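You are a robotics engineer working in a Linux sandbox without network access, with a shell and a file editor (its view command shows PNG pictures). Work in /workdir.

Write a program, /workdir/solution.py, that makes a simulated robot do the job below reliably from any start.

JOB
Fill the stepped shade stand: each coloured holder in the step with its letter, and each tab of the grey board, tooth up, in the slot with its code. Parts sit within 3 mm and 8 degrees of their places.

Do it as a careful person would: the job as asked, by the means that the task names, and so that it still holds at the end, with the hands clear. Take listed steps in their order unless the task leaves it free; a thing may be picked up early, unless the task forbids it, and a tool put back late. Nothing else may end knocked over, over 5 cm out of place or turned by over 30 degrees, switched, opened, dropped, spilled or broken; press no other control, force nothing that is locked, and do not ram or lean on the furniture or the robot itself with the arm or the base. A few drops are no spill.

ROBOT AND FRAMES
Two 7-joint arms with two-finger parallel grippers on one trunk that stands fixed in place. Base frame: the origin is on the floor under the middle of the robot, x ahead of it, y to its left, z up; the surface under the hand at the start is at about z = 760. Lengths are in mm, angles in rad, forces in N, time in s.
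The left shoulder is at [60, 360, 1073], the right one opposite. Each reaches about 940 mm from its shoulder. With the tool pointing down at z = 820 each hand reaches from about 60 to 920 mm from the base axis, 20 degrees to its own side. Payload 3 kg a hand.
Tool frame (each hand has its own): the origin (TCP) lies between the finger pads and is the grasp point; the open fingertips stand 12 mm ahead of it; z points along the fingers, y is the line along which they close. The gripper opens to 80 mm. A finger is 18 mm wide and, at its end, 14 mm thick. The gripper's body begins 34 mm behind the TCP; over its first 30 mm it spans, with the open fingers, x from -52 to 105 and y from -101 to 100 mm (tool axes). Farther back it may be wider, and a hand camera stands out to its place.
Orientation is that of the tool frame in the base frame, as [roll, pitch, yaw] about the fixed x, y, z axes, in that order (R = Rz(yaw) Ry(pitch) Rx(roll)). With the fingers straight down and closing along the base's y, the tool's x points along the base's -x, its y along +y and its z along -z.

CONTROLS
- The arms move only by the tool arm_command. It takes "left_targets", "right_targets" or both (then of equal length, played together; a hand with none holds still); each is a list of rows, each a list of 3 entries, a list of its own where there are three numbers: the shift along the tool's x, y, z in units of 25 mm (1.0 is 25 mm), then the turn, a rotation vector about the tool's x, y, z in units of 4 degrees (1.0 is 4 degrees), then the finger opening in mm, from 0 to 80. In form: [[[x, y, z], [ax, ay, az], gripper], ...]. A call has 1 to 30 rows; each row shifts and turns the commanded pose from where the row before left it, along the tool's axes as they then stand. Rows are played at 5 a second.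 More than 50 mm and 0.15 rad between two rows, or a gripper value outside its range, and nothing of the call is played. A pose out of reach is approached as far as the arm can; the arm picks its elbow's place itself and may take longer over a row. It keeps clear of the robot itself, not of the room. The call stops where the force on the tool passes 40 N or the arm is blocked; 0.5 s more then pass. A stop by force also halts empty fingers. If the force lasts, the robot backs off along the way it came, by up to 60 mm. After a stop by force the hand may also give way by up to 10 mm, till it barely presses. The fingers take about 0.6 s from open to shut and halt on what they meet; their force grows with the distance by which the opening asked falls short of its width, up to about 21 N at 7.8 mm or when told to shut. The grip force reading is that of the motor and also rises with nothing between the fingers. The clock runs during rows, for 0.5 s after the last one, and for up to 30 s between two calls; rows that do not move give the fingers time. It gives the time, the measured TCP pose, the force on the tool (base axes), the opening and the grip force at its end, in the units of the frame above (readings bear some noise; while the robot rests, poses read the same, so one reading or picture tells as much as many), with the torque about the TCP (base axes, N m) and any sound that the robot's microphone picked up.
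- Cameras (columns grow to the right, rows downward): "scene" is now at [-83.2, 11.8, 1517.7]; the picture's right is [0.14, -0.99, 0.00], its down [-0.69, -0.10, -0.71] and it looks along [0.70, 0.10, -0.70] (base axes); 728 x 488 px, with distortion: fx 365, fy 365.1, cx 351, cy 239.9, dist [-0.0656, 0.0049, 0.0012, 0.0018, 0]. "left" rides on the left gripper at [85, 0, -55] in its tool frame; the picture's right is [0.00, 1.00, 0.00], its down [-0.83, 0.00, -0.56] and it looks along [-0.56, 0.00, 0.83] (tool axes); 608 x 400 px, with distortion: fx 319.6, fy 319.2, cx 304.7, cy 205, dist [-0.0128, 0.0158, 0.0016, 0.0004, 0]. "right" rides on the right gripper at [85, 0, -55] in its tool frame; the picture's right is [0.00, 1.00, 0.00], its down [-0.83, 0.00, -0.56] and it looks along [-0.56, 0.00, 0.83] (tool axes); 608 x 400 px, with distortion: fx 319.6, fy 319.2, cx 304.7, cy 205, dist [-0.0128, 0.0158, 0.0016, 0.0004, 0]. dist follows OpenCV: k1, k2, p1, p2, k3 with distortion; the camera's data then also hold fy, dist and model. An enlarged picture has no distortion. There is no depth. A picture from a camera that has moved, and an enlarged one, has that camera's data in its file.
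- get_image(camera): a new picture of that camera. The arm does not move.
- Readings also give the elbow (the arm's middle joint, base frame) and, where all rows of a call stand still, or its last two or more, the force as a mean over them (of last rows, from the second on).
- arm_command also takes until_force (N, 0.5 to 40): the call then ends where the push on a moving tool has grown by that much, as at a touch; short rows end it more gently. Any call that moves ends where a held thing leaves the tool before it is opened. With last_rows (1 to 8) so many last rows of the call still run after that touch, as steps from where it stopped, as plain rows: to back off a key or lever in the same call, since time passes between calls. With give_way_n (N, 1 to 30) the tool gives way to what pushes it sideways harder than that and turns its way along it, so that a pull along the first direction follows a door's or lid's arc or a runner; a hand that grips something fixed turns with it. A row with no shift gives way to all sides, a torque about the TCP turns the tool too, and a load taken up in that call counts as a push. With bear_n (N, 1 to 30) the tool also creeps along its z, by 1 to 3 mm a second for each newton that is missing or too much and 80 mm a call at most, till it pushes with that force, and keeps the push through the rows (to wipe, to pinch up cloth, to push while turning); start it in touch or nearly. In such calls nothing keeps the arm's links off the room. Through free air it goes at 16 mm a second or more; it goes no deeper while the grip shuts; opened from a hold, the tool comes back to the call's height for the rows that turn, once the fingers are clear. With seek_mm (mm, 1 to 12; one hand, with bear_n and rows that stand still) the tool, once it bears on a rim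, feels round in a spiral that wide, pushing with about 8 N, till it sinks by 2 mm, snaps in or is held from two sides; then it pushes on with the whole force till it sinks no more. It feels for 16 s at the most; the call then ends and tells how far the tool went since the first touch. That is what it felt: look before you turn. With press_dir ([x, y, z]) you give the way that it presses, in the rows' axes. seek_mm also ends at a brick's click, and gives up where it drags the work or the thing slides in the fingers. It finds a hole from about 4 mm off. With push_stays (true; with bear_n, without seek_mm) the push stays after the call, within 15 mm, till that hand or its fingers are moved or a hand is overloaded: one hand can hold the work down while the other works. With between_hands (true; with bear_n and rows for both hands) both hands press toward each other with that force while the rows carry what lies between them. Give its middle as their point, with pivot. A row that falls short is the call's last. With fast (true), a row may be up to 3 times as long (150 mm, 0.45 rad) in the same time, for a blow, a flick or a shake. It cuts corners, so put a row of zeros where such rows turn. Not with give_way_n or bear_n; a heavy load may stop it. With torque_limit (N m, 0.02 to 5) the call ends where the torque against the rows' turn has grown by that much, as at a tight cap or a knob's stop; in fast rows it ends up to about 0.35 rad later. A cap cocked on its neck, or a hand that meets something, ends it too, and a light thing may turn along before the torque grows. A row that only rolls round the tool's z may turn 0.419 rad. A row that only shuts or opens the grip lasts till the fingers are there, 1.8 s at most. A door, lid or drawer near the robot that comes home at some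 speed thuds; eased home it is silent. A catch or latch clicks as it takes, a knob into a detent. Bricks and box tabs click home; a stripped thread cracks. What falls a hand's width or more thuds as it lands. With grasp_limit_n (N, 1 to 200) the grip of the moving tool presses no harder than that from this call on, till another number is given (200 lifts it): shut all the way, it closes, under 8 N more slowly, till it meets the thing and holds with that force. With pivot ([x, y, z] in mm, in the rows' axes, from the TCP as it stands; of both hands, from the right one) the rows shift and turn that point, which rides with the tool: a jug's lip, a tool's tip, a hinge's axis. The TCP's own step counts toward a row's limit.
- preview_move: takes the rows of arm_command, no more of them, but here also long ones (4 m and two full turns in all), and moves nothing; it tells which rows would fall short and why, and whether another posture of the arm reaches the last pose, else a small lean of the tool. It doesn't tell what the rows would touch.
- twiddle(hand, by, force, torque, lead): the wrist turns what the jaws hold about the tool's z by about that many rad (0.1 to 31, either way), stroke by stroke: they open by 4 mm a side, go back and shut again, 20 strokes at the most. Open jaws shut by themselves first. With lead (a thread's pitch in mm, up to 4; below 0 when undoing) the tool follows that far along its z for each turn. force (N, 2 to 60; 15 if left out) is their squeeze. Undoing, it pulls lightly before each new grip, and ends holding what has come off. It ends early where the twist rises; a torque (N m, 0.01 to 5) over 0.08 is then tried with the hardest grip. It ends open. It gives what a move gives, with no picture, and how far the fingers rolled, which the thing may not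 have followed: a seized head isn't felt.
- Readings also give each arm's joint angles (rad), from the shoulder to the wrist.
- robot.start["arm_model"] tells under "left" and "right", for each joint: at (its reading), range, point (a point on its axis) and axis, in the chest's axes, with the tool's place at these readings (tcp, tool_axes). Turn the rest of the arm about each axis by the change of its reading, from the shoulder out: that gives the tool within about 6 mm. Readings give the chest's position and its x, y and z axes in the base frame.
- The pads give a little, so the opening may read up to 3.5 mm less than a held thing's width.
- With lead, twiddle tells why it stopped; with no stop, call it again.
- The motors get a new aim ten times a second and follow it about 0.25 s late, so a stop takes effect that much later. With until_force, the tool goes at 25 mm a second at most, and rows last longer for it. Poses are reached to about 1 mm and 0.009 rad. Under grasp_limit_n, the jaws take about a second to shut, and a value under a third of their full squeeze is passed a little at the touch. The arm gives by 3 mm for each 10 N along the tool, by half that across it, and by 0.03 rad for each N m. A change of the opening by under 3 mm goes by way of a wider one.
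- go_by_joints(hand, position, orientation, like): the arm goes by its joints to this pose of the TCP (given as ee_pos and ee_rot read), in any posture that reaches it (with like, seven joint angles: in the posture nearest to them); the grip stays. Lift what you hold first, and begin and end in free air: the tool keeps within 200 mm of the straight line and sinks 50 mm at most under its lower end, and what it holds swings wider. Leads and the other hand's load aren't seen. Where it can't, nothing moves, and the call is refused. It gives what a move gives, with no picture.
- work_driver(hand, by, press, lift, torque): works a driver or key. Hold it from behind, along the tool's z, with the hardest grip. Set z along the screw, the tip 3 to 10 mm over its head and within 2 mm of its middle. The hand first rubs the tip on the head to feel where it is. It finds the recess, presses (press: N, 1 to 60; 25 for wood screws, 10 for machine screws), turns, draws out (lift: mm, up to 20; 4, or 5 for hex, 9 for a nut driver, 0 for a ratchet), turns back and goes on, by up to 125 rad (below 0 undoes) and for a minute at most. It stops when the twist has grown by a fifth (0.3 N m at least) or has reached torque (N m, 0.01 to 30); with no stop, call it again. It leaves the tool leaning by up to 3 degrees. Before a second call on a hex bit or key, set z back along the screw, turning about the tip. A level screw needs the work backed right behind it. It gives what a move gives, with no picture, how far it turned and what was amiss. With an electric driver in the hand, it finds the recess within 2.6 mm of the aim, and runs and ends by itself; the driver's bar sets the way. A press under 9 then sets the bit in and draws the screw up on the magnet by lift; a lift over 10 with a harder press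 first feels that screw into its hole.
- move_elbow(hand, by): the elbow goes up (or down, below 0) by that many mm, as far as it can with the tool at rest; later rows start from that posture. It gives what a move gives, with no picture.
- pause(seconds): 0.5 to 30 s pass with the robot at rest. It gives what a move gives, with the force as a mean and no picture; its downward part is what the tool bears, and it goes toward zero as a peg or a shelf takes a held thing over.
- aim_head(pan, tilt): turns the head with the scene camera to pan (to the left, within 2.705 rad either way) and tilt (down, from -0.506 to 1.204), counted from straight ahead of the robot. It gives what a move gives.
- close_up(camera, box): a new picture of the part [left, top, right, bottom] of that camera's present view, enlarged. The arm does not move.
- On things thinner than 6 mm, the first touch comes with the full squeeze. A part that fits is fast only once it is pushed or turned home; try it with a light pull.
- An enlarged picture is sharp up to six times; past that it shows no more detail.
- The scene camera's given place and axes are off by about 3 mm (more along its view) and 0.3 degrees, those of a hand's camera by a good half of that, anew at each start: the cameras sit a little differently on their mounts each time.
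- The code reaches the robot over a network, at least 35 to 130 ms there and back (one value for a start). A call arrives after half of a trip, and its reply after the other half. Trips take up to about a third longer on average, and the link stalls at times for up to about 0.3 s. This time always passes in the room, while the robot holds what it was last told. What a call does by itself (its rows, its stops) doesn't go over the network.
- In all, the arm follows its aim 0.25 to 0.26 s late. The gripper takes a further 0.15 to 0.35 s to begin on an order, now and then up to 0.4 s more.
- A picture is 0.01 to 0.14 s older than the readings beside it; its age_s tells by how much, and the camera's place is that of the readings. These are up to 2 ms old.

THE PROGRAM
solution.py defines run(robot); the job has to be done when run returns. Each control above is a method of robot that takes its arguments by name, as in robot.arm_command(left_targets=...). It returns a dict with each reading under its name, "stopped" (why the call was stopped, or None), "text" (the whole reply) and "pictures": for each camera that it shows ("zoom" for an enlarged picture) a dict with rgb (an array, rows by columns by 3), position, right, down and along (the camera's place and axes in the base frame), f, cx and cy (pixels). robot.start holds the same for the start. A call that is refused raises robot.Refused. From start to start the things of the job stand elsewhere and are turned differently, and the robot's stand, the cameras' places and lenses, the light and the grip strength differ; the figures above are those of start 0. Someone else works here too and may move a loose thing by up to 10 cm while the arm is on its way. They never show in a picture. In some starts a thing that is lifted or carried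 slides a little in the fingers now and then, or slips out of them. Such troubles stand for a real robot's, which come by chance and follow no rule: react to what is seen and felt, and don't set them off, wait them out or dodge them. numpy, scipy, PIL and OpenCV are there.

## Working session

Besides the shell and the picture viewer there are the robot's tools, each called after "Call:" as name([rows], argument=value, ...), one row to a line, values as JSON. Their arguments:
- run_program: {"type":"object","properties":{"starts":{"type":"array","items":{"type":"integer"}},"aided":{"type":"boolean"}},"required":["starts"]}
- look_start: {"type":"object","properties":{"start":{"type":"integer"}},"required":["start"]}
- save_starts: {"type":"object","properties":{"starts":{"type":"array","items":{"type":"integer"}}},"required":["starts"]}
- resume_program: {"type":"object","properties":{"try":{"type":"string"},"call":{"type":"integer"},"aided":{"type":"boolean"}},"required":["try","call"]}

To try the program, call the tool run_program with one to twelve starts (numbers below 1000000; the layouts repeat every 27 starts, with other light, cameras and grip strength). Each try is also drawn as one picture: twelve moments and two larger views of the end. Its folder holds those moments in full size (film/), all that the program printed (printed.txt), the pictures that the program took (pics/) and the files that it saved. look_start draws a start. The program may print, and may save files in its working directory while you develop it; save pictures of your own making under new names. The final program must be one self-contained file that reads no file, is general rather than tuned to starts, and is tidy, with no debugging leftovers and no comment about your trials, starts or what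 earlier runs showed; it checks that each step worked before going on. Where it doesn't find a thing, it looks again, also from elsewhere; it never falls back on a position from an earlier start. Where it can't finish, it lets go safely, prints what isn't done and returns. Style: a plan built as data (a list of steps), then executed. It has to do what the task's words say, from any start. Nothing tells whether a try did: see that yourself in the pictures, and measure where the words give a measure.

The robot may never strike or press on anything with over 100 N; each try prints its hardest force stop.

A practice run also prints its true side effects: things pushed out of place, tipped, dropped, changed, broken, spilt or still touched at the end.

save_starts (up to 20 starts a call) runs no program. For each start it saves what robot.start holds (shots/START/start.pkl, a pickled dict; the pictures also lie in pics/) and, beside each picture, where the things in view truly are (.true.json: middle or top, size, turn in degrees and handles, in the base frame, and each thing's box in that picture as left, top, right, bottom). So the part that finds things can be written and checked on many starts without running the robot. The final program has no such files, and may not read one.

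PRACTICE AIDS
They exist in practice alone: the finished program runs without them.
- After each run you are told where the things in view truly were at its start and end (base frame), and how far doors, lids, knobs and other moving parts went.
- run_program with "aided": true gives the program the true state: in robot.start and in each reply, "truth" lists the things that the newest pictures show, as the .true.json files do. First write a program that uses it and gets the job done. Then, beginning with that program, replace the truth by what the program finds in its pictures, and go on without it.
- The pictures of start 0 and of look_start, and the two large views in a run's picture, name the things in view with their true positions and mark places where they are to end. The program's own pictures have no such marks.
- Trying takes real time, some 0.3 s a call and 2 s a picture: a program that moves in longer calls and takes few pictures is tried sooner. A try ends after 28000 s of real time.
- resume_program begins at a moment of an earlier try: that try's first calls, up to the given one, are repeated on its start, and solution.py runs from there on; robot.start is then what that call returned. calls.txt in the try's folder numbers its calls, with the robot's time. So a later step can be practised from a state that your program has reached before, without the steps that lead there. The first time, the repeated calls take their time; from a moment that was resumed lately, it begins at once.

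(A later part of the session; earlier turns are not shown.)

```bash
cd /workdir; cat src/4_planning.py src/5_parts_handling.py
```

```text
# ---------------------------------------------------------------------------- planning moves

# Left of the board, from here back and from this height up, the arms keep out for the bench lamp.
ROOF_X, ROOF_Y, ROOF_Z = -25.0, 325.0, 1150.0
SAMPLES_PER_ROW = 4
TOUCHING = 40.0


class Terrain:
    """How high everything on the desk reaches, and the room that this leaves for an arm."""

    def __init__(self, chart, ground, board, solids):
        self.chart, self.board = chart, board
        tops = np.zeros_like(ground)
        boxes = [place(frame, corners_of(box)) for frame, boxes in solids for box in boxes]
        for corners in sorted(boxes, key=lambda corners: corners[:, 2].max()):
            footprint = cv2.convexHull(chart.cells(corners)[:, ::-1].copy())
            cv2.fillConvexPoly(tops, footprint, corners[:, 2].max())
        self.heights = {0: np.maximum(ground, tops)}

    def over(self, points, margin):
        """The height of each point over all that lies within the margin of it."""
        if margin not in self.heights:
            self.heights[margin] = cv2.dilate(self.heights[0], disc(margin))
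        return points[..., 2] - self.chart.value(self.heights[margin], points, DESK_Z)

    def room(self, points, margin):
        return self.over(points, margin).min(-1)

    def bumping(self, before, after):
        """How unwelcome it is to slide a part's points from here to there: into something, or up an edge."""
        depths = -self.over(after, 1) * (self.over(before, 1) > -3.5)
        return 8 * (depths > 10).any(-1) + np.minimum(16, 250 * (abs(depths - 7) < 3.5).mean(-1))

    def under_roof(self, underside):
        x, y, _ = np.moveaxis(place(inv(self.board), underside), -1, 0)
        return ~((x > ROOF_X) & (y > ROOF_Y) & (underside[..., 2] + 60 > ROOF_Z)).any(-1)

    def bodies(self, model, tools, openings):
        """The tool frames within reach, by number; for each the points of the fingers, those of
        hand and forearm, and how near the joints come to their limits."""
        postures, reached = model.solve(tools)
        underside = model.underside(postures)
        chosen = np.flatnonzero(reached & self.under_roof(underside))
        tools, postures = tools[chosen], postures[chosen]
        apart = np.reshape(openings, (-1, 1, 1))[chosen] * both_fingers(0 * FINGER_SKIN, 1.0)
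        fingers = place_all(tools, both_fingers(FINGER_SKIN, 0.0) + apart)
        bulk = np.hstack([place_all(tools, HAND_SKIN), underside[chosen]])
        slack = np.minimum(postures - model.limits[:, 0], model.limits[:, 1] - postures)
        return chosen, fingers, bulk, np.maximum(0, 1 - slack / 0.3).sum(1)

    def strain(self, model, tools, openings, spare=0):
        """How unwelcome each tool frame is; infinite if out of reach or touching something."""
        strain = np.full(len(tools), np.inf)
        hopeful = np.flatnonzero((tools[:, 2, 2] < 0.1) & (self.room(place_all(tools, HAND_SKIN[::20]), 4) > 2))
        for batch in batches(hopeful, 50):
            chosen, fingers, bulk, stretch = self.bodies(model, tools[batch], np.array(openings)[batch])
            free = (self.room(fingers, 1 + spare) > 0.4 + spare) & (self.room(bulk, 4 + spare) > 2 + spare)
            close = sum(self.room(points, margin + spare) < height + spare for points, margin, height in (
                (bulk, 12, 7), (bulk, 7, 4), (bulk, 7, 4), (fingers, 4, 0.4)))
            strain[batch[chosen]] = np.where(free, close + 2 * stretch, np.inf)
        return strain

    def crowding(self, model, tools, openings):
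        """Like the strain, but by degrees, so that a search can follow it; TOUCHING is too much."""
        crowding = np.full(len(tools), 10 * TOUCHING)
        chosen, fingers, bulk, stretch = self.bodies(model, tools, openings)
        crowding[chosen] = 2 * stretch
        for points, margin, height, weight in (
                (fingers, 1, 0.4, TOUCHING), (fingers, 3, 0.4, 1), (bulk, 2, 1, TOUCHING),
                (bulk, 4, 2, 4), (bulk, 6, 3, 2), (bulk, 9, 5, 1.5), (bulk, 12, 7, 1)):
            count = (self.over(points, margin) < height).sum(1)
            crowding[chosen] += weight * ((count > 0) + 0.1 * np.log1p(count))
        return crowding

    def route(self, model, keys, carried):
        """Frames that lead through the keys and over all that is in the way, and a cost for them.

        carried are the points of the fingers and their load, in the tool's frame.
        """
        postures = sweep(model, keys)
        tools, underside = model.tools(postures), model.underside(postures)
        points = np.hstack([place_all(tools, np.vstack([HAND_SKIN, carried])), underside])
        lacking = ndimage.maximum_filter1d(12 - self.room(points, 10), 2 * SAMPLES_PER_ROW + 1)
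        lifts = arch_over(np.maximum(lacking[::SAMPLES_PER_ROW], 0))
        frames = [raised(tool, lift) for tool, lift in zip(tools[::SAMPLES_PER_ROW], lifts)]
        postures, reached = model.solve(np.array(frames))
        unfit = ~(reached & self.under_roof(model.underside(postures)))
        pauses = [2 if lift > 15 else 1 for lift in lifts[[0, -1]]]
        frames = frames[:1] * pauses[0] + frames[1:-1] + frames[-1:] * pauses[1]
        return frames[int(lifts[0] == 0):] + [keys[-1]], lifts.max() + 300 * unfit.mean() + 200 * unfit.any()

    def viewpoint(self, model, target, offset, yaw):
        """The cost and the tool frame of a look at the target, from about target + offset."""
        slides = spread(0.6, 0.15)
        strays = np.array([(x, y, 0) for x in slides for y in slides])
        eyes = target + offset + strays * norm(offset)
        rays = target + (eyes - target)[:, None] * np.linspace(0.15, 1, 60)[:, None]
        eye_costs = 9 * norm(strays, axis=1) + 6 * (self.room(rays, 0) < 0)
        rolls = np.array([turn("z", roll) @ inv(CAMERA_MOUNT) for roll in range(0, 360, 15)])
        tools = (np.array([aimed(eye, target) for eye in eyes])[:, None] @ rolls).reshape(-1, 4, 4)
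        twist = abs((heading(tools[:, :2, 1].T) - 90 - yaw + 180) % 360 - 180)
        costs = np.repeat(eye_costs, len(rolls)) + 2 * np.arccos(-tools[:, 2, 2]) ** 2 + twist / 90
        for batch in batches(costs.argsort(), 50):
            total = costs[batch] + self.strain(model, tools[batch], np.full(len(batch), 80), spare=14)
            if total.min() < np.inf:
                return total.min(), tools[batch[total.argmin()]]
        return np.inf, None


def aimed(eye, target):
    """A camera frame at the eye that looks at the target."""
    along = (target - eye) / norm(target - eye)
    right = np.cross(along, (1, 0, 0.5))
    right /= norm(right)
    return frame_of(eye, [right, np.cross(along, right), along])


def sweep(model, keys):
    """Postures that lead by the joints, at an even pace, through the key frames."""
    postures = model.solve(np.array(keys))[0]

    def between(shares):
        return np.transpose([np.interp(shares, range(len(keys)), joint) for joint in postures.T])

    shares = np.linspace(0, len(keys) - 1, 37)
    tools = model.tools(between(shares))
    rows = np.cumsum([0] + [max(distance / (0.85 * PACE), angle / 7, 1e-6)
                            for distance, angle in map(gap, tools, tools[1:])])
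    samples = np.linspace(0, rows[-1], SAMPLES_PER_ROW * (int(rows[-1]) + 1) + 1)
    return between(np.interp(samples, rows, shares))


def arch_over(values):
    """The lowest curve without dips that lies over the values."""
    arch = values.copy()
    for i, j in itertools.combinations(range(len(values)), 2):
        arch[i:j + 1] = np.maximum(arch[i:j + 1], np.linspace(values[i], values[j], j + 1 - i))
    return arch


def cheapest_chain(leg_costs):
    """The nodes on the cheapest way from the first node to the last, or none if there is no way."""
    totals, before = dijkstra(np.where(np.isinf(leg_costs), 0, leg_costs), indices=0, return_predecessors=True)
    chain = [len(leg_costs) - 1]
    while np.isfinite(totals[-1]) and chain[0] != 0:
        chain.insert(0, before[chain[0]])
    return chain if chain[0] == 0 else []


# ---------------------------------------------------------------------------- how the parts are handled

FROM_ABOVE = [(-60, 0, 165)]
FROM_FRONT_OR_BACK = [(-110, 0, 125), (110, 0, 125)]
MISHAP_LIMIT, VAIN_SEARCH = 12, 4  # a vain search counts as this many mishaps
DROP = 2.5  # a part may be let go this far over the floor of its berth
PAST_FLOOR = 5.0  # a hand that aims this far past the floor is sure to feel it


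class Thing:
    """frame is where the thing was last seen, or None while that is unknown."""

    def __init__(self, name, shape):
        self.name, self.shape, self.frame = name, shape, None

    def __str__(self):
        return self.name

    def middle(self, frame=None):
        return place(self.frame if frame is None else frame, self.shape.centre)

    def offset_from(self, frame):
        return norm(self.middle() - self.middle(frame)), gap(self.frame, frame)[1]

    def surroundings(self, frame=None, margin=0):
        outward = self.shape.corners - self.shape.centre
        corners = self.shape.centre + 1.25 * outward + margin * np.sign(outward)
        return place(self.frame if frame is None else frame, corners)


class Part(Thing):
    """A thing that is carried. berth is what it sits in; sighting is the last close view of it."""

    def __init__(self, name, shape, code):
        super().__init__(f"{name} {code}", shape)
        self.code, self.berth, self.sighting = code, None, None
        self.mishaps = 0

    def given_up(self):
        return self.mishaps >= MISHAP_LIMIT

    def agrees_with(self, fit):
        return fit.support > self.least_support and np.less(self.offset_from(fit.frame), self.tolerance).all()

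    def lies(self):
        return abs(self.frame[2, self.long_axis]) < 0.7

    def viewing_offsets(self):
        return FROM_ABOVE if self.lies() else FROM_FRONT_OR_BACK

    def levelled(self):
        """The frame that the part rolls into when level fingers close on it."""
        _, first, second = np.roll(self.frame[2, :3], -self.long_axis)
        roll = np.degrees(np.arctan2(first, second)) if self.lies() else 0.0
        return self.frame @ about(self.shape.centre, turn("xyz"[self.long_axis], 45 - (roll + 45) % 90))

    def refit_held(self, grip, view):
        """The part as it sits in the fingers, where it may have slid down and swung."""
        firm = fit_shape(self.shape, self.frame, [view], self.held_doubt, self.held_reaches)
        if grip.width < TAB_HALF[1]:
            return firm  # Seen edge-on, a slide does not show; the descent feels it instead.
        tool = self.frame @ grip.frame
        slips = np.array([raised(tool @ turn("y", swing) @ inv(tool), -slide)
                          for slide in range(-2, 13) for swing in spread(self.swing, 3)])
        slid = search_shape(self.shape, self.frame, view, slips, self.held_doubt, blur=0.6, tries=2)
        return slid if slid.support > firm.support + 0.06 else firm

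    def spine(self):
        """The frame in the middle of a lying part that has y along the part and x level."""
        along = self.frame[:3, self.long_axis]
        level = turn("z", heading(along) - 90)[:3, 0]
        return frame_of(self.middle(), [level, along, np.cross(level, along)])

    def attitude(self):
        """How the lying part is turned about its middle when it is laid down level."""
        return inv(self.spine()) @ self.levelled() @ shift(*self.shape.centre)

    def breadth(self):
        """How wide the lying part is for level fingers."""
        return float(self.widths @ abs(inv(self.levelled()) @ self.spine())[:3, 0])

    def makeshift_tools(self, choices, flip):
        """Tool frames in the spine's frame, and finger openings, for rows of choices.

        A row holds: how far along the part (a share), how far aside, how much too high, and by
        how many degrees the hand is skewed, leans along the part and rolls over it.
        """
        along, aside, high, skew, _, roll = choices.T
        breadth, slant = self.breadth(), abs(np.tan(np.radians(skew)))
        tools = np.tile(np.eye(4), (len(choices), 1, 1))
        tools[:, :3, :3] = Rotation.from_euler("ZXY", choices[:, 3:], degrees=True).as_matrix()
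        tools = tools @ turn("z", flip) @ DOWN
        x, y, z = tools[:, 2, :3].T
        tips = FINGER_TIP * z - 9 * abs(x) + breadth / 2 * abs(y) + np.maximum(0, -aside * y)
        tools[:, :2, 3] = aside[:, None] * tools[:, :2, 1]
        tools[:, 1, 3] += along * (self.grippable - breadth / 2 * slant - abs(aside) / 2) - 7 * tools[:, 1, 2]
        tools[:, 2, 3] = high - self.grip_depth - tips
        return tools, breadth * np.hypot(1, slant) + 18 * slant + 2 * abs(aside) + abs(roll) / 4 + 10


# A way to hold a part: the tool's frame in the part's, the part's width there, the finger
# openings for taking and for leaving it, and how much it is disliked. slack leads from that
# frame to the one before the fingers close, if they are to draw the part straight.
Grip = namedtuple("Grip", "frame width taking leaving cost slack", defaults=[np.eye(4)])


class Berth:
    """A place for a part: the thing that carries it, its frame on that, and how deep it goes in."""

    def __init__(self, carrier, local, depth):
        self.carrier, self.local, self.depth = carrier, local, depth

    @property
    def frame(self):
        return self.carrier.frame @ self.local


def holder_grips():
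    for roll, flip, offset, lean, depth in itertools.product(
            (0, 90, 180, 270), (-90, 90), (0, -20, 20, -37, 37), spread(45, 15), (6, 8, 15)):
        if depth == 15 or roll == 0:
            rise = 12 * np.cos(np.radians(lean)) + 9 * abs(np.sin(np.radians(lean))) - depth
            frame = (shift(*HOLDER.centre) @ turn("y", roll) @ shift(0, offset, 12 + rise)
                     @ turn("x", lean) @ turn("z", flip) @ DOWN)
            yield Grip(frame, 24.0, 38.0, 31.0, abs(offset) / 30 + abs(lean) / 15 + 2 * (depth < 8))


def tab_grips():
    """Grips on the flat of the handle and, less liked, across its edges."""
    for flip, lean in itertools.product((0, 180), spread(30, 7.5)):
        for height in (37.5, 39.5):
            frame = shift(z=height - abs(lean) / 12) @ turn("x", lean) @ turn("z", flip - 90) @ DOWN
            yield Grip(frame, 3.0, 26.0, 17.0, abs(lean) / 12 + (height - 37.5) / 2)
        for height in (40.0, 46.0):
            frame = shift(z=height) @ turn("y", lean) @ turn("z", flip) @ DOWN
            yield Grip(frame, 9.6, 17.0, 16.0, 2.3 + abs(lean) / 12 + (height - 40) / 6)


def righting_grips():
    """Slanted grips with which a lying tab can be set upright; a fingertip's corner is near the ground."""
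    for (yaw, width, reach), flip, lean in itertools.product(
            ((0, 9.6, 1.5), (-90, 3.0, 3.6)), (0, 180), (30, 45, 60, 75)):
        slant = turn("y", -lean) @ DOWN
        corner = place(slant, (-9, 0, FINGER_TIP))
        frame = turn("z", yaw) @ shift(*(reach, 0, 35) - corner) @ slant @ turn("z", flip)
        yield Grip(frame, width, width + 10, width + 7, abs(lean - 55) / 15)


def end_grips():
    """Grips on a lying tab from its foot to its tooth, for where the hand has no room across it."""
    for side, flip, lean in itertools.product((90, -90), (0, 180), spread(30, 15)):
        rise = FINGER_TIP * np.cos(np.radians(lean)) + 9 * abs(np.sin(np.radians(lean))) - 1.0
        flat = shift(*TAB.centre) @ turn("y", side - np.sign(side) * TAB_SLANT) @ turn("z", 90)
        tool = shift(z=rise) @ turn("y", lean) @ turn("z", flip) @ DOWN
        yield Grip(flat @ tool, TAB_LENGTH, TAB_LENGTH + 10, TAB_LENGTH + 7, 3 + abs(lean) / 10)


def presses():
    """Tool frames that set the lowest part of the closed fingertips down on the origin."""
    tips = both_fingers(corners_of(FINGER_BOXES[0]), 0)
    for yaw, lean, roll in itertools.product(range(0, 360, 10), spread(20, 20), spread(15, 15)):
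        tool = turn("z", yaw) @ turn("y", lean) @ turn("x", roll) @ DOWN
        corners = place(tool, tips)
        yield shift(*-corners[corners[:, 2] < corners[:, 2].min() + 1].mean(0)) @ tool


class Holder(Part):
    long_axis, grips = 1, list(holder_grips())
    lowest, safe_entry, tolerance = DROP, 1.5, (2.0, 3.0)
    least_support, loose_doubt = 0.6, HOLDER_DOUBT
    held_doubt, held_reaches, swing = (1, 3, 3, 4, 2, 0.5), (3.0, 2.0, 1.2, 0.8), 18
    widths, grippable, grip_depth = np.array([24.0, 100.0, 24.0]), 46.0, 3.0
    leeway = [(-1, 1), (-23, 23), (0, 5), (-20, 20), (-50, 50), (-25, 25)]
    dislikes = np.array([1, 1 / 15, 1 / 4, 1 / 4, 1 / 30, 1 / 6])

    def __init__(self, letter):
        super().__init__("holder", HOLDER, letter)

    def refit(self, frame, view, reach=6.0):
        return refit_holder(self.code, frame, view, reach)


class Tab(Part):
    long_axis, upright_grips, lying_grips = 2, list(tab_grips()), [*righting_grips(), *end_grips()]
    lowest, safe_entry, tolerance = -PAST_FLOOR, 6.0, (3.0, 7.0)
    least_support, loose_doubt = 0.68, (0.5, 1.5, 1.5, 3, 0.7, 0.7)
    held_doubt, held_reaches, swing = (0.7, 0.7, 0.4, 1, 1, 0.5), (1.2, 0.8), 0
    widths, grippable, grip_depth = np.array([3.0, 9.6, 57.0]), 22.0, 4.0
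    leeway = [(-1, 0.5), (-23, 23), (0, 3), (-50, 50), (-35, 35), (-0.5, 0.5)]
    dislikes = np.array([1, 1 / 15, 1 / 4, 1 / 20, 1 / 10, 0])

    def __init__(self, code):
        super().__init__("tab", TAB, code)

    @property
    def grips(self):
        return self.upright_grips + self.lying_grips * bool(self.lies())

    def refit(self, frame, view, reach=3.0):
        motions = desk_motions(self.middle(frame), spread(reach, 1))
        fit = search_shape(TAB, frame, view, motions, (0.7, 0.7, 1, 2, 2, 2), blur=0.6, tries=2)
        match = code_matches(fit.frame, view)[CODES.index(self.code)]
        return Fit(fit.frame, (fit.support + match) / 2)
```

```bash
cd /workdir; sed -n 1,420p src/6_job.py
```

```text
# ---------------------------------------------------------------------------- what is where

OPEN_SPOTS = [(-70, 0), (-52, -135), (-52, 135)]


class Desk:
    """What is known of the desk and the things on it."""

    def __init__(self):
        self.board, self.stand = Thing("the board", BOARD), Thing("the stand", STAND)
        self.holders = {letter: Holder(letter) for letter in LETTERS}
        self.tabs = {code: Tab(code) for code in CODES}
        self.parts = [*self.holders.values(), *self.tabs.values()]
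        self.sockets = [Berth(self.board, shift(x, y), SOCKET_DEPTH) for x, y in SOCKETS]
        self.homes = {}
        for (letter, digit), tab in self.tabs.items():
            floor = shift(SLOT_X, SLOT_Y[digit], HOLDER_HEIGHT - SLOT_DEPTH)
            self.homes[tab] = Berth(self.holders[letter], floor, SLOT_DEPTH)
        self.chart = self.grounds = None
        self.scans = []

    def on_board(self, points):
        return place(self.board.frame, points)

    def place_of(self, frame):
        """The berth for a part that just lies at a frame."""
        return Berth(self.board, inv(self.board.frame) @ frame, 0.0)

    def solids(self, *without):
        return [(thing.frame, thing.shape.boxes) for thing in [self.board, self.stand, *self.parts]
                if thing.frame is not None and thing not in without]

    def terrain(self, without=None, lean=False):
        return Terrain(self.chart, self.grounds[lean], self.board.frame, self.solids(without))

    def draw_map(self):
        """Works out from the scans how high the clutter beside and behind the board stands."""
        points = np.vstack([place(view.frame, cloud) for view, cloud in self.scans])
        ranges = np.concatenate([norm(cloud, axis=1) for _, cloud in self.scans])
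        x, y, _ = place(inv(self.board.frame), points).T
        around = (x > -BOARD_HALF[0]) & ((x > BOARD_HALF[0]) | (abs(y) > BOARD_HALF[1]))
        around &= points[:, 2] > DESK_Z + LOWEST
        chart = Chart(self.chart.xy.mean((0, 1)), 399, 621, 3.0)
        maps = clutter_heights(clutter_edges(chart, points[around], ranges[around]))
        self.grounds = [np.float32(DESK_Z + chart.value(heights, self.chart.xy, 0)) for heights in maps]
        note("map", np.save("heights.npy", maps))

    def at_home(self, part):
        return part.berth is not None and part.berth is self.homes[part]

    def waiting_tabs(self, letters=LETTERS):
        return [tab for code, tab in self.tabs.items() if code[0] in letters and not self.at_home(tab)]

    def free_sockets(self):
        return [socket for socket in self.sockets if all(tab.berth is not socket for tab in self.parts)]

    def note_place(self, part, frame):
        """Notes where a part has been seen, and what it sits in there."""
        part.frame, part.berth = frame, None
        for berth in [self.homes[part]] + (self.free_sockets() if isinstance(part, Tab) else []):
            if berth.carrier.frame is not None and np.less(part.offset_from(berth.frame), part.tolerance).all():
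                part.frame, part.berth = berth.frame, berth
        if isinstance(part, Tab) and part.berth:
            part.sighting = None

    def relocate(self, thing, motion):
        """Notes that a thing has moved; the parts that sit in it have gone along."""
        thing.frame = motion @ thing.frame
        for part in self.parts:
            if part.berth and part.berth.carrier is thing:
                self.relocate(part, motion)

    @contextlib.contextmanager
    def supposing(self, berths):
        """Within the block, the given parts sit in the given berths."""
        actual = {part: (part.frame, part.berth) for part in berths}
        try:
            for part, berth in berths.items():
                part.frame, part.berth = berth.frame, berth
            yield
        finally:
            for part in berths:
                part.frame, part.berth = actual[part]

    def open_spots(self, part, rests):
        """Free places on the front of the board, for the part turned in each of the given ways."""
        terrain, spots = self.terrain(part), []
        for (x, y), yaw, rest in itertools.product(OPEN_SPOTS, range(0, 360, 45), rests):
            turned = turn("z", yaw) @ rest @ shift(*-part.shape.centre)
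            frame = shift(x, y, -place(turned, part.shape.corners)[:, 2].min()) @ turned
            points = place(frame, part.shape.skin)
            if terrain.room(self.on_board(points), 6) > -1 and points[:, 0].min() > -BOARD_HALF[0] - 4:
                spots.append(Berth(self.board, frame, 0.0))
        return spots

    def stops_for(self, part):
        """Free places where the part can be put down, to be taken up again in another way."""
        if isinstance(part, Tab):
            return self.free_sockets() + self.open_spots(part, [part.attitude()] * bool(part.lies()))
        return self.open_spots(part, [turn("x", pitch) for pitch in (0, 90, -90)])


# ---------------------------------------------------------------------------- moving and looking

SEARCH_OFFSETS = [(-50, 0, 185), (30, 95, 165), (30, -95, 165), (-115, 0, 155), (105, 0, 160)]
SEARCH_SPOTS = [(x, y, 14) for x in (-95, 10, 115) for y in spread(270, 108)]


class Lookout(Desk):
    """The robot at the desk: it moves one arm at a time through free air, and looks at things."""

    def __init__(self, robot):
        super().__init__()
        self.robot = robot
        self.arms = [Arm(robot, side) for side in SIDES]
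        self.scene_lens = Lens(robot.start["pictures"]["scene"])
        self.scene_camera = camera_frame(robot.start["pictures"]["scene"])
        self.busy_arm = self.held = self.grip = None

    @staticmethod
    def parking_place(arm):
        side = SIDES[arm.side]
        return shift(385, 450 * side, 940) @ turn("z", -45 * side) @ DOWN

    def travel(self, arm, goal, opening=None):
        """Takes an arm through free air to the goal; the other arm makes way first."""
        if self.busy_arm not in (None, arm):
            self.park()
        self.busy_arm = arm
        arm.raise_elbow()
        opening = arm.width if opening is None else opening
        carried = np.vstack([both_fingers(FINGER_SKIN, width) for width in (arm.width, opening)])
        if self.held:
            carried = np.vstack([carried, place(inv(self.grip.frame), self.held.shape.skin)])
        terrain = self.terrain(self.held)
        routes = [terrain.route(arm.model, [arm.aim, goal], carried)]
        for x, y in [(-60, 60)] if self.held else [(-190, 140), (-60, 60)]:
            if min(cost for _, cost in routes) > 90:
                hub = self.on_board((x, y * SIDES[arm.side], 0))
                hub[2] = max(DESK_Z + 130, min(arm.aim[2, 3], goal[2, 3]))
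                turning = [shift(*hub - frame[:3, 3]) @ frame for frame in (arm.aim, goal)]
                routes.append(terrain.route(arm.model, [arm.aim, *turning, goal], carried))
                note("detour", np.array([cost for _, cost in routes]))
        if not self.held:
            arm.opening = opening
        arm.move(min(routes, key=lambda route: route[1] + 2 * len(route[0]))[0], wait=1)
        if self.held:
            self.held.frame = arm.pose @ inv(self.grip.frame)

    def park(self):
        if self.busy_arm:
            self.travel(self.busy_arm, self.parking_place(self.busy_arm))
            self.busy_arm = None

    def overview(self, points=None):
        """A picture from the head, enlarged around the points if any are given."""
        self.park()
        box = self.scene_lens.box_around(self.scene_camera, points)
        picture = ask(self.robot, "close_up", camera="scene", box=box)["pictures"]["zoom"]
        return View(picture, self.scene_lens, camera_frame(picture))

    def desk_overview(self):
        return self.overview(self.on_board(corners_of(block(200, 400, 0, 200, 50))))

    def watch(self, target, offsets, points=None, arms=None, yaw=-45, subject=None):
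        """A picture of the target from a hand's camera, taken from about one of the offsets."""
        terrain = self.terrain(subject)
        choices = []
        for arm, offset in itertools.product([self.busy_arm] if self.held else arms or self.arms, offsets):
            offset = self.board.frame[:3, :3] @ offset
            cost, tool = terrain.viewpoint(arm.model, target, offset, yaw * SIDES[arm.side])
            choices.append((cost + 3 * (arm is not self.busy_arm), arm, tool))
        cost, arm, tool = min(choices, key=lambda choice: choice[0])
        if tool is None:
            raise Trouble("no hand can get to look there")
        note("watch", arm.side, target, cost, tool[:3, 3], heading(tool[:, 1]) - 90, np.degrees(np.arccos(-tool[2, 2])))
        self.travel(arm, tool, opening=80.0)
        return arm.look(points)

    def watch_from(self, arm, look, points=None):
        target, eye = np.multiply(look[:2], (1, SIDES[arm.side], 1))
        return self.watch(self.on_board(target), [eye - target], points, [arm], look[2])

    def side_views(self, view, step, points=None):
        """Two more pictures like the one just taken, each from a step aside; fewer if there is no room."""
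        arm, terrain, views = self.busy_arm, self.terrain(), []
        middle = arm.aim
        for axis in view.frame[:3, :2].T:
            tools = np.array([shift(*way * step * axis) @ middle for way in (1, -1)])
            costs = terrain.strain(arm.model, tools, (80, 80), spare=4) - tools[:, 2, 3] / step
            if np.isfinite(costs).any():
                arm.move([tools[costs.argmin()]], wait=1)
                views.append(arm.look(points))
        return views

    def for_seeing(self, thing, view):
        """The view, told which other things may hide the thing."""
        view = copy.copy(view)
        view.solids = view.solids + self.solids(thing)
        return view

    def check_carrier(self, thing, view, far=False):
        """Brings the board, or the stand with its holders, up to date; tells if the view shows it."""
        shape, view = thing.shape, copy.copy(view)
        seated = [holder for holder in self.holders.values() if thing is self.stand and self.at_home(holder)]
        for holder in seated:
            shape = shape.joined(HOLDER, holder.berth.local[:3, 3])
        view.solids = view.solids + self.solids(thing, *seated)
        fit = find_level(shape, thing.frame, view) if far else refit_level(shape, thing.frame, view, 4.5)
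        note("carrier", thing, fit.support, thing.middle(fit.frame) - thing.middle(), heading((inv(thing.frame) @ fit.frame)[:, 0]))
        if fit.support > 0.55:
            self.relocate(thing if thing is self.board else self.stand, fit.frame @ inv(thing.frame))
        return fit.support > 0.55 or (fit.support > 0.42 and thing.offset_from(fit.frame)[0] < 1)

    def search_carriers(self):
        """Finds the board and the stand anew; each look goes a little past them, for a held part."""
        missing = [self.stand, self.board]
        for past in ((0, 110, 0), (0, -110, 0), (-100, 0, 0), (100, 0, 0)):
            view = self.watch(self.stand.middle() + past, [(-90, 0, 260)], yaw=0)
            missing = [thing for thing in missing if not self.check_carrier(thing, view, far=True)]
            if not missing:
                return
        raise Trouble(f"{missing[0]} is nowhere to be seen")

    def sight(self, part, frame, offsets):
        """The part's fit near a frame, from a close look there."""
        view = self.watch(part.middle(frame), offsets, part.surroundings(frame), subject=part)
        if isinstance(part, Holder) and self.at_home(part):
            self.check_carrier(self.stand, view)
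            frame = part.frame
        part.sighting = self.for_seeing(part, view)
        fit = part.refit(frame, part.sighting)
        note("inspect", part, fit.support, part.middle(fit.frame) - part.middle(frame), np.degrees(rotation_of(inv(frame) @ fit.frame)))
        return fit

    def inspect(self, part):
        """Has a close look at a part where it is thought to be, and finds it anew if it is not there."""
        if part.frame is not None:
            fit = self.sight(part, part.frame, part.viewing_offsets())
            if part.berth and part.berth.depth and not part.agrees_with(fit):
                self.search_carriers()
                fit = self.sight(part, part.frame, part.viewing_offsets())
            if fit.support > part.least_support:
                return self.note_place(part, fit.frame)
        part.berth = None
        frame = self.search_holder(part) if isinstance(part, Holder) else self.search_tab(part)
        if frame is None:
            part.frame = None
            part.mishaps += VAIN_SEARCH
            raise Trouble(f"{part} is nowhere to be seen")
        self.note_place(part, frame)

    def search_views(self):
        """Ever new sets of pictures of the desk, first from the head and then from the hands."""
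        if all(self.holders[letter].berth is None for letter in LETTERS):
            yield [view for view, _ in self.scans]
        yield [self.desk_overview()]
        for arm in self.arms:
            yield [self.watch_from(arm, look) for look in SURVEY[1:]]

    def resting_guesses(self, view, x, y, yaw):
        """Where a holder may rest that a view shows at (x, y), taken to lie on the desk."""
        guesses = [(x, y, DESK_Z + 3, yaw)]
        for _, z in STEPS:
            ground = self.stand.frame[2, 3] + z + 3
            spot = view.eye + ((x, y, DESK_Z + 18) - view.eye) * (1 - (ground - DESK_Z) / (view.eye[2] - DESK_Z - 18))
            if norm((spot - self.stand.middle())[:2]) < 85:
                guesses.append((*spot[:2], ground, yaw))
        return guesses

    def glances(self, looks, reach):
        """For each of the (spot, offset) looks that a hand can take, the spot and a picture of it."""
        for spot, offset in looks:
            try:
                view = self.watch(spot, [offset], spot + corners_of(block(reach, reach, 0, 0)))
            except Trouble:
                continue
            yield spot, view

    def search_holder(self, holder):
        """The holder's frame, or None. It is looked for where it was, then wherever its colour shows."""
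        chart = Chart(self.on_board((50, 0, 0)), 220, 460, 3.0)
        hints = [] if holder.frame is None else [(1, *holder.middle()[:2], heading(holder.frame[:, 0]))]
        spotted = (guess for views in self.search_views() for guess in guess_holder(holder.code, views, chart))
        for _, x, y, yaw in itertools.islice(itertools.chain(hints, spotted), 6):
            spot, best = np.array([x, y, DESK_Z + 18]), Fit(None, holder.least_support)
            note("guess", holder, spot)
            for _, view in self.glances(((spot, offset) for offset in SEARCH_OFFSETS[:3]), 80):
                closer = guess_holder(holder.code, [view], Chart(spot, 130, 130, 3.0))
                if not closer:
                    break
                view = self.for_seeing(holder, view)
                guesses = self.resting_guesses(view, *closer[0][1:]) + [(x, y, DESK_Z + 3, yaw)]
                fit = fit_holder(holder.code, guesses, view)
                note("search", holder, fit.support, holder.middle(fit.frame), np.degrees(rotation_of(fit.frame)))
                if fit.support > best.support:
                    best, holder.sighting = fit, view
                if best.support > 0.75:
                    break
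                spot[:2] = closer[0][1:3]
            if best.frame is not None:
                return best.frame
        return None

    def search_tab(self, tab):
        """The tab's frame, or None. It is looked for under where it was lost, then farther and farther off."""
        lost = np.append((self.board.frame if tab.frame is None else tab.frame)[:2, 3], DESK_Z + 20)
        for berth in [self.homes[tab], *self.free_sockets()]:
            if berth.carrier.frame is not None and norm((berth.frame[:3, 3] - lost)[:2]) < 20:
                fit = self.sight(tab, berth.frame, FROM_FRONT_OR_BACK)
                if fit.support > tab.least_support:
                    return fit.frame
        spots = sorted(self.on_board(SEARCH_SPOTS), key=lambda spot: norm(spot - lost))
        looks = [(lost, offset) for offset in SEARCH_OFFSETS]
        for group in batches(spots, 6):
            looks += [(spot, offset) for offset in SEARCH_OFFSETS[1:3] for spot in group]
        for spot, view in self.glances(looks, 65):
            finder = LabelFinder(tab.code, view, spot)
            guess = finder.guess()
            note("label", tab, guess.support, spot)
            if guess.support > 0.72:
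                others = self.side_views(view, 45.0, tab.surroundings(guess.frame, margin=20))
                fit = fit_tab(finder, guess.frame, others)
                note("tab found", len(others), fit.support, tab.middle(fit.frame), fit.frame[2, :3])
                if others and fit.support > tab.least_support:
                    tab.sighting = self.for_seeing(tab, view)
                    return resting_tab(fit.frame, (DESK_Z, self.board.frame[2, 3]))
        return None


# ---------------------------------------------------------------------------- handling

HOVER = 45.0

# Where a part is tried, one after another, relative to where its berth is seen; None is a fresh look.
NUDGES = [(0, 0), (0, 0), (0, 0), (-1, 0), (1, 0), (0, 1.5), (0, -1.5),
          None, (0, 0), (0, 3), (0, -3), (-2, 0), (2, 0)]

Leg = namedtuple("Leg", "arm grip berth")


class Handler(Lookout):
    """Takes parts up and puts them down."""

    def legs_to(self, part, goal):
        """The cheapest series of legs that takes the part to the berth; empty if there is none."""
        terrain = self.terrain(part)
        frames, _, taking, leaving, dislike, _ = map(np.array, zip(*part.grips))
        dislike = dislike + np.random.default_rng(part.mishaps).random(len(frames)) * min(part.mishaps, 3)
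        dislike = 6 + np.concatenate([dislike + 0.5 * (arm is not self.busy_arm) for arm in self.arms])

        def strains(frame, openings):
            return np.concatenate([terrain.strain(arm.model, frame @ frames, openings) for arm in self.arms])

        berths = [goal]
        departures = [strains(part.levelled(), taking) + dislike]
        arrivals = [strains(raised(goal.frame, DROP), leaving)]
        if np.isinf(departures[0]).all() or np.isinf(arrivals[0]).all():
            return []
        if np.isinf(departures[0] + arrivals[0]).all():
            berths = self.stops_for(part) + berths
            at_stops = [strains(stop.frame, taking) for stop in berths[:-1]]
            departures, arrivals = departures + [strain + dislike for strain in at_stops], at_stops + arrivals
        costs = np.array(departures)[:, None] + np.array(arrivals)[None]
        chain = cheapest_chain(np.pad(costs.min(2), ((0, 1), (1, 0)), constant_values=np.inf))
        choices = [divmod(costs[a, b - 1].argmin(), len(frames)) for a, b in zip(chain, chain[1:])]
        return [Leg(self.arms[arm], part.grips[grip], berths[b - 1]) for (arm, grip), b in zip(choices, chain[1:])]

    def makeshift_grip(self, part):
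        """The arm and grip that best fit the little room round a lying part, if any does."""
        terrain, spine = self.terrain(part, lean=True), part.spine()
        in_spine, random = inv(spine) @ part.levelled(), np.random.default_rng(part.mishaps)
        straight, skin = np.array([1, 0, 1, 0, 1, 0]), part.shape.skin[::5]

        def cost(choices, arm, flip):
            tools, openings = part.makeshift_tools(choices.T, flip)
            swung = spine @ tools @ inv(part.makeshift_tools(choices.T * straight, flip)[0]) @ in_spine
            return (terrain.crowding(arm.model, spine @ tools, openings) + part.dislikes @ abs(choices)
                    + terrain.bumping(place(part.levelled(), skin), place_all(swung, skin))
                    + TOUCHING * np.maximum(0, np.ceil(openings - 80)))

        def search(arm, end, flip, share_aside=1.0):
            bounds = np.array([sorted((0, end)), np.multiply(part.leeway[1], share_aside), *part.leeway[2:]])
            best = differential_evolution(cost, bounds, (arm, flip), maxiter=24, popsize=16, seed=random,
                                          polish=False, vectorized=True, updating="deferred")
            note("makeshift", part, arm.side, flip, best.fun, best.x)
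            return best.fun, best.x, (arm, end, flip)

        def best_of(results, count):
            return sorted(results, key=lambda result: result[0])[:count]

        found = best_of([search(*way) for way in itertools.product(self.arms, part.leeway[0], (-90, 90))], 3)
        if found[0][0] > 10:
            found += [search(*way, share_aside) for _, _, way in found for share_aside in (0.1, 0.4)]
        (least, choice, (arm, _, flip)), = best_of(found, 1)
        if least >= TOUCHING:
            return None, None
        (tool, held), (taking, _) = part.makeshift_tools(choice * [np.ones(6), straight], flip)
        return arm, Grip(inv(in_spine) @ held, part.breadth(), taking, part.breadth() + 16, least, inv(held) @ tool)

    def makeshift_legs(self, part, goal):
        """Legs that first take a part out of a tight spot and lay it down in the open."""
        arm, grip = self.makeshift_grip(part)
        spots = self.open_spots(part, [part.attitude()])
        if arm and spots:
            tools = np.array([raised(spot.frame, 3) @ grip.frame for spot in spots])
            strains = self.terrain(part).strain(arm.model, tools, [grip.leaving] * len(spots))
            for k in strains.argsort()[:np.isfinite(strains).sum()]:
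                with self.supposing({part: spots[k]}):
                    onward = self.legs_to(part, goal)
                if onward:
                    return [Leg(arm, grip, spots[k])] + onward
        return []

    def make_room(self, part):
        """Moves the nearest tab that can be moved to a socket farther from the part; tells if one was."""
        def distance(place_or_tab):
            return norm((place_or_tab.frame[:3, 3] - part.middle())[:2])

        for tab in sorted((tab for tab in self.waiting_tabs() if tab.berth), key=distance):
```

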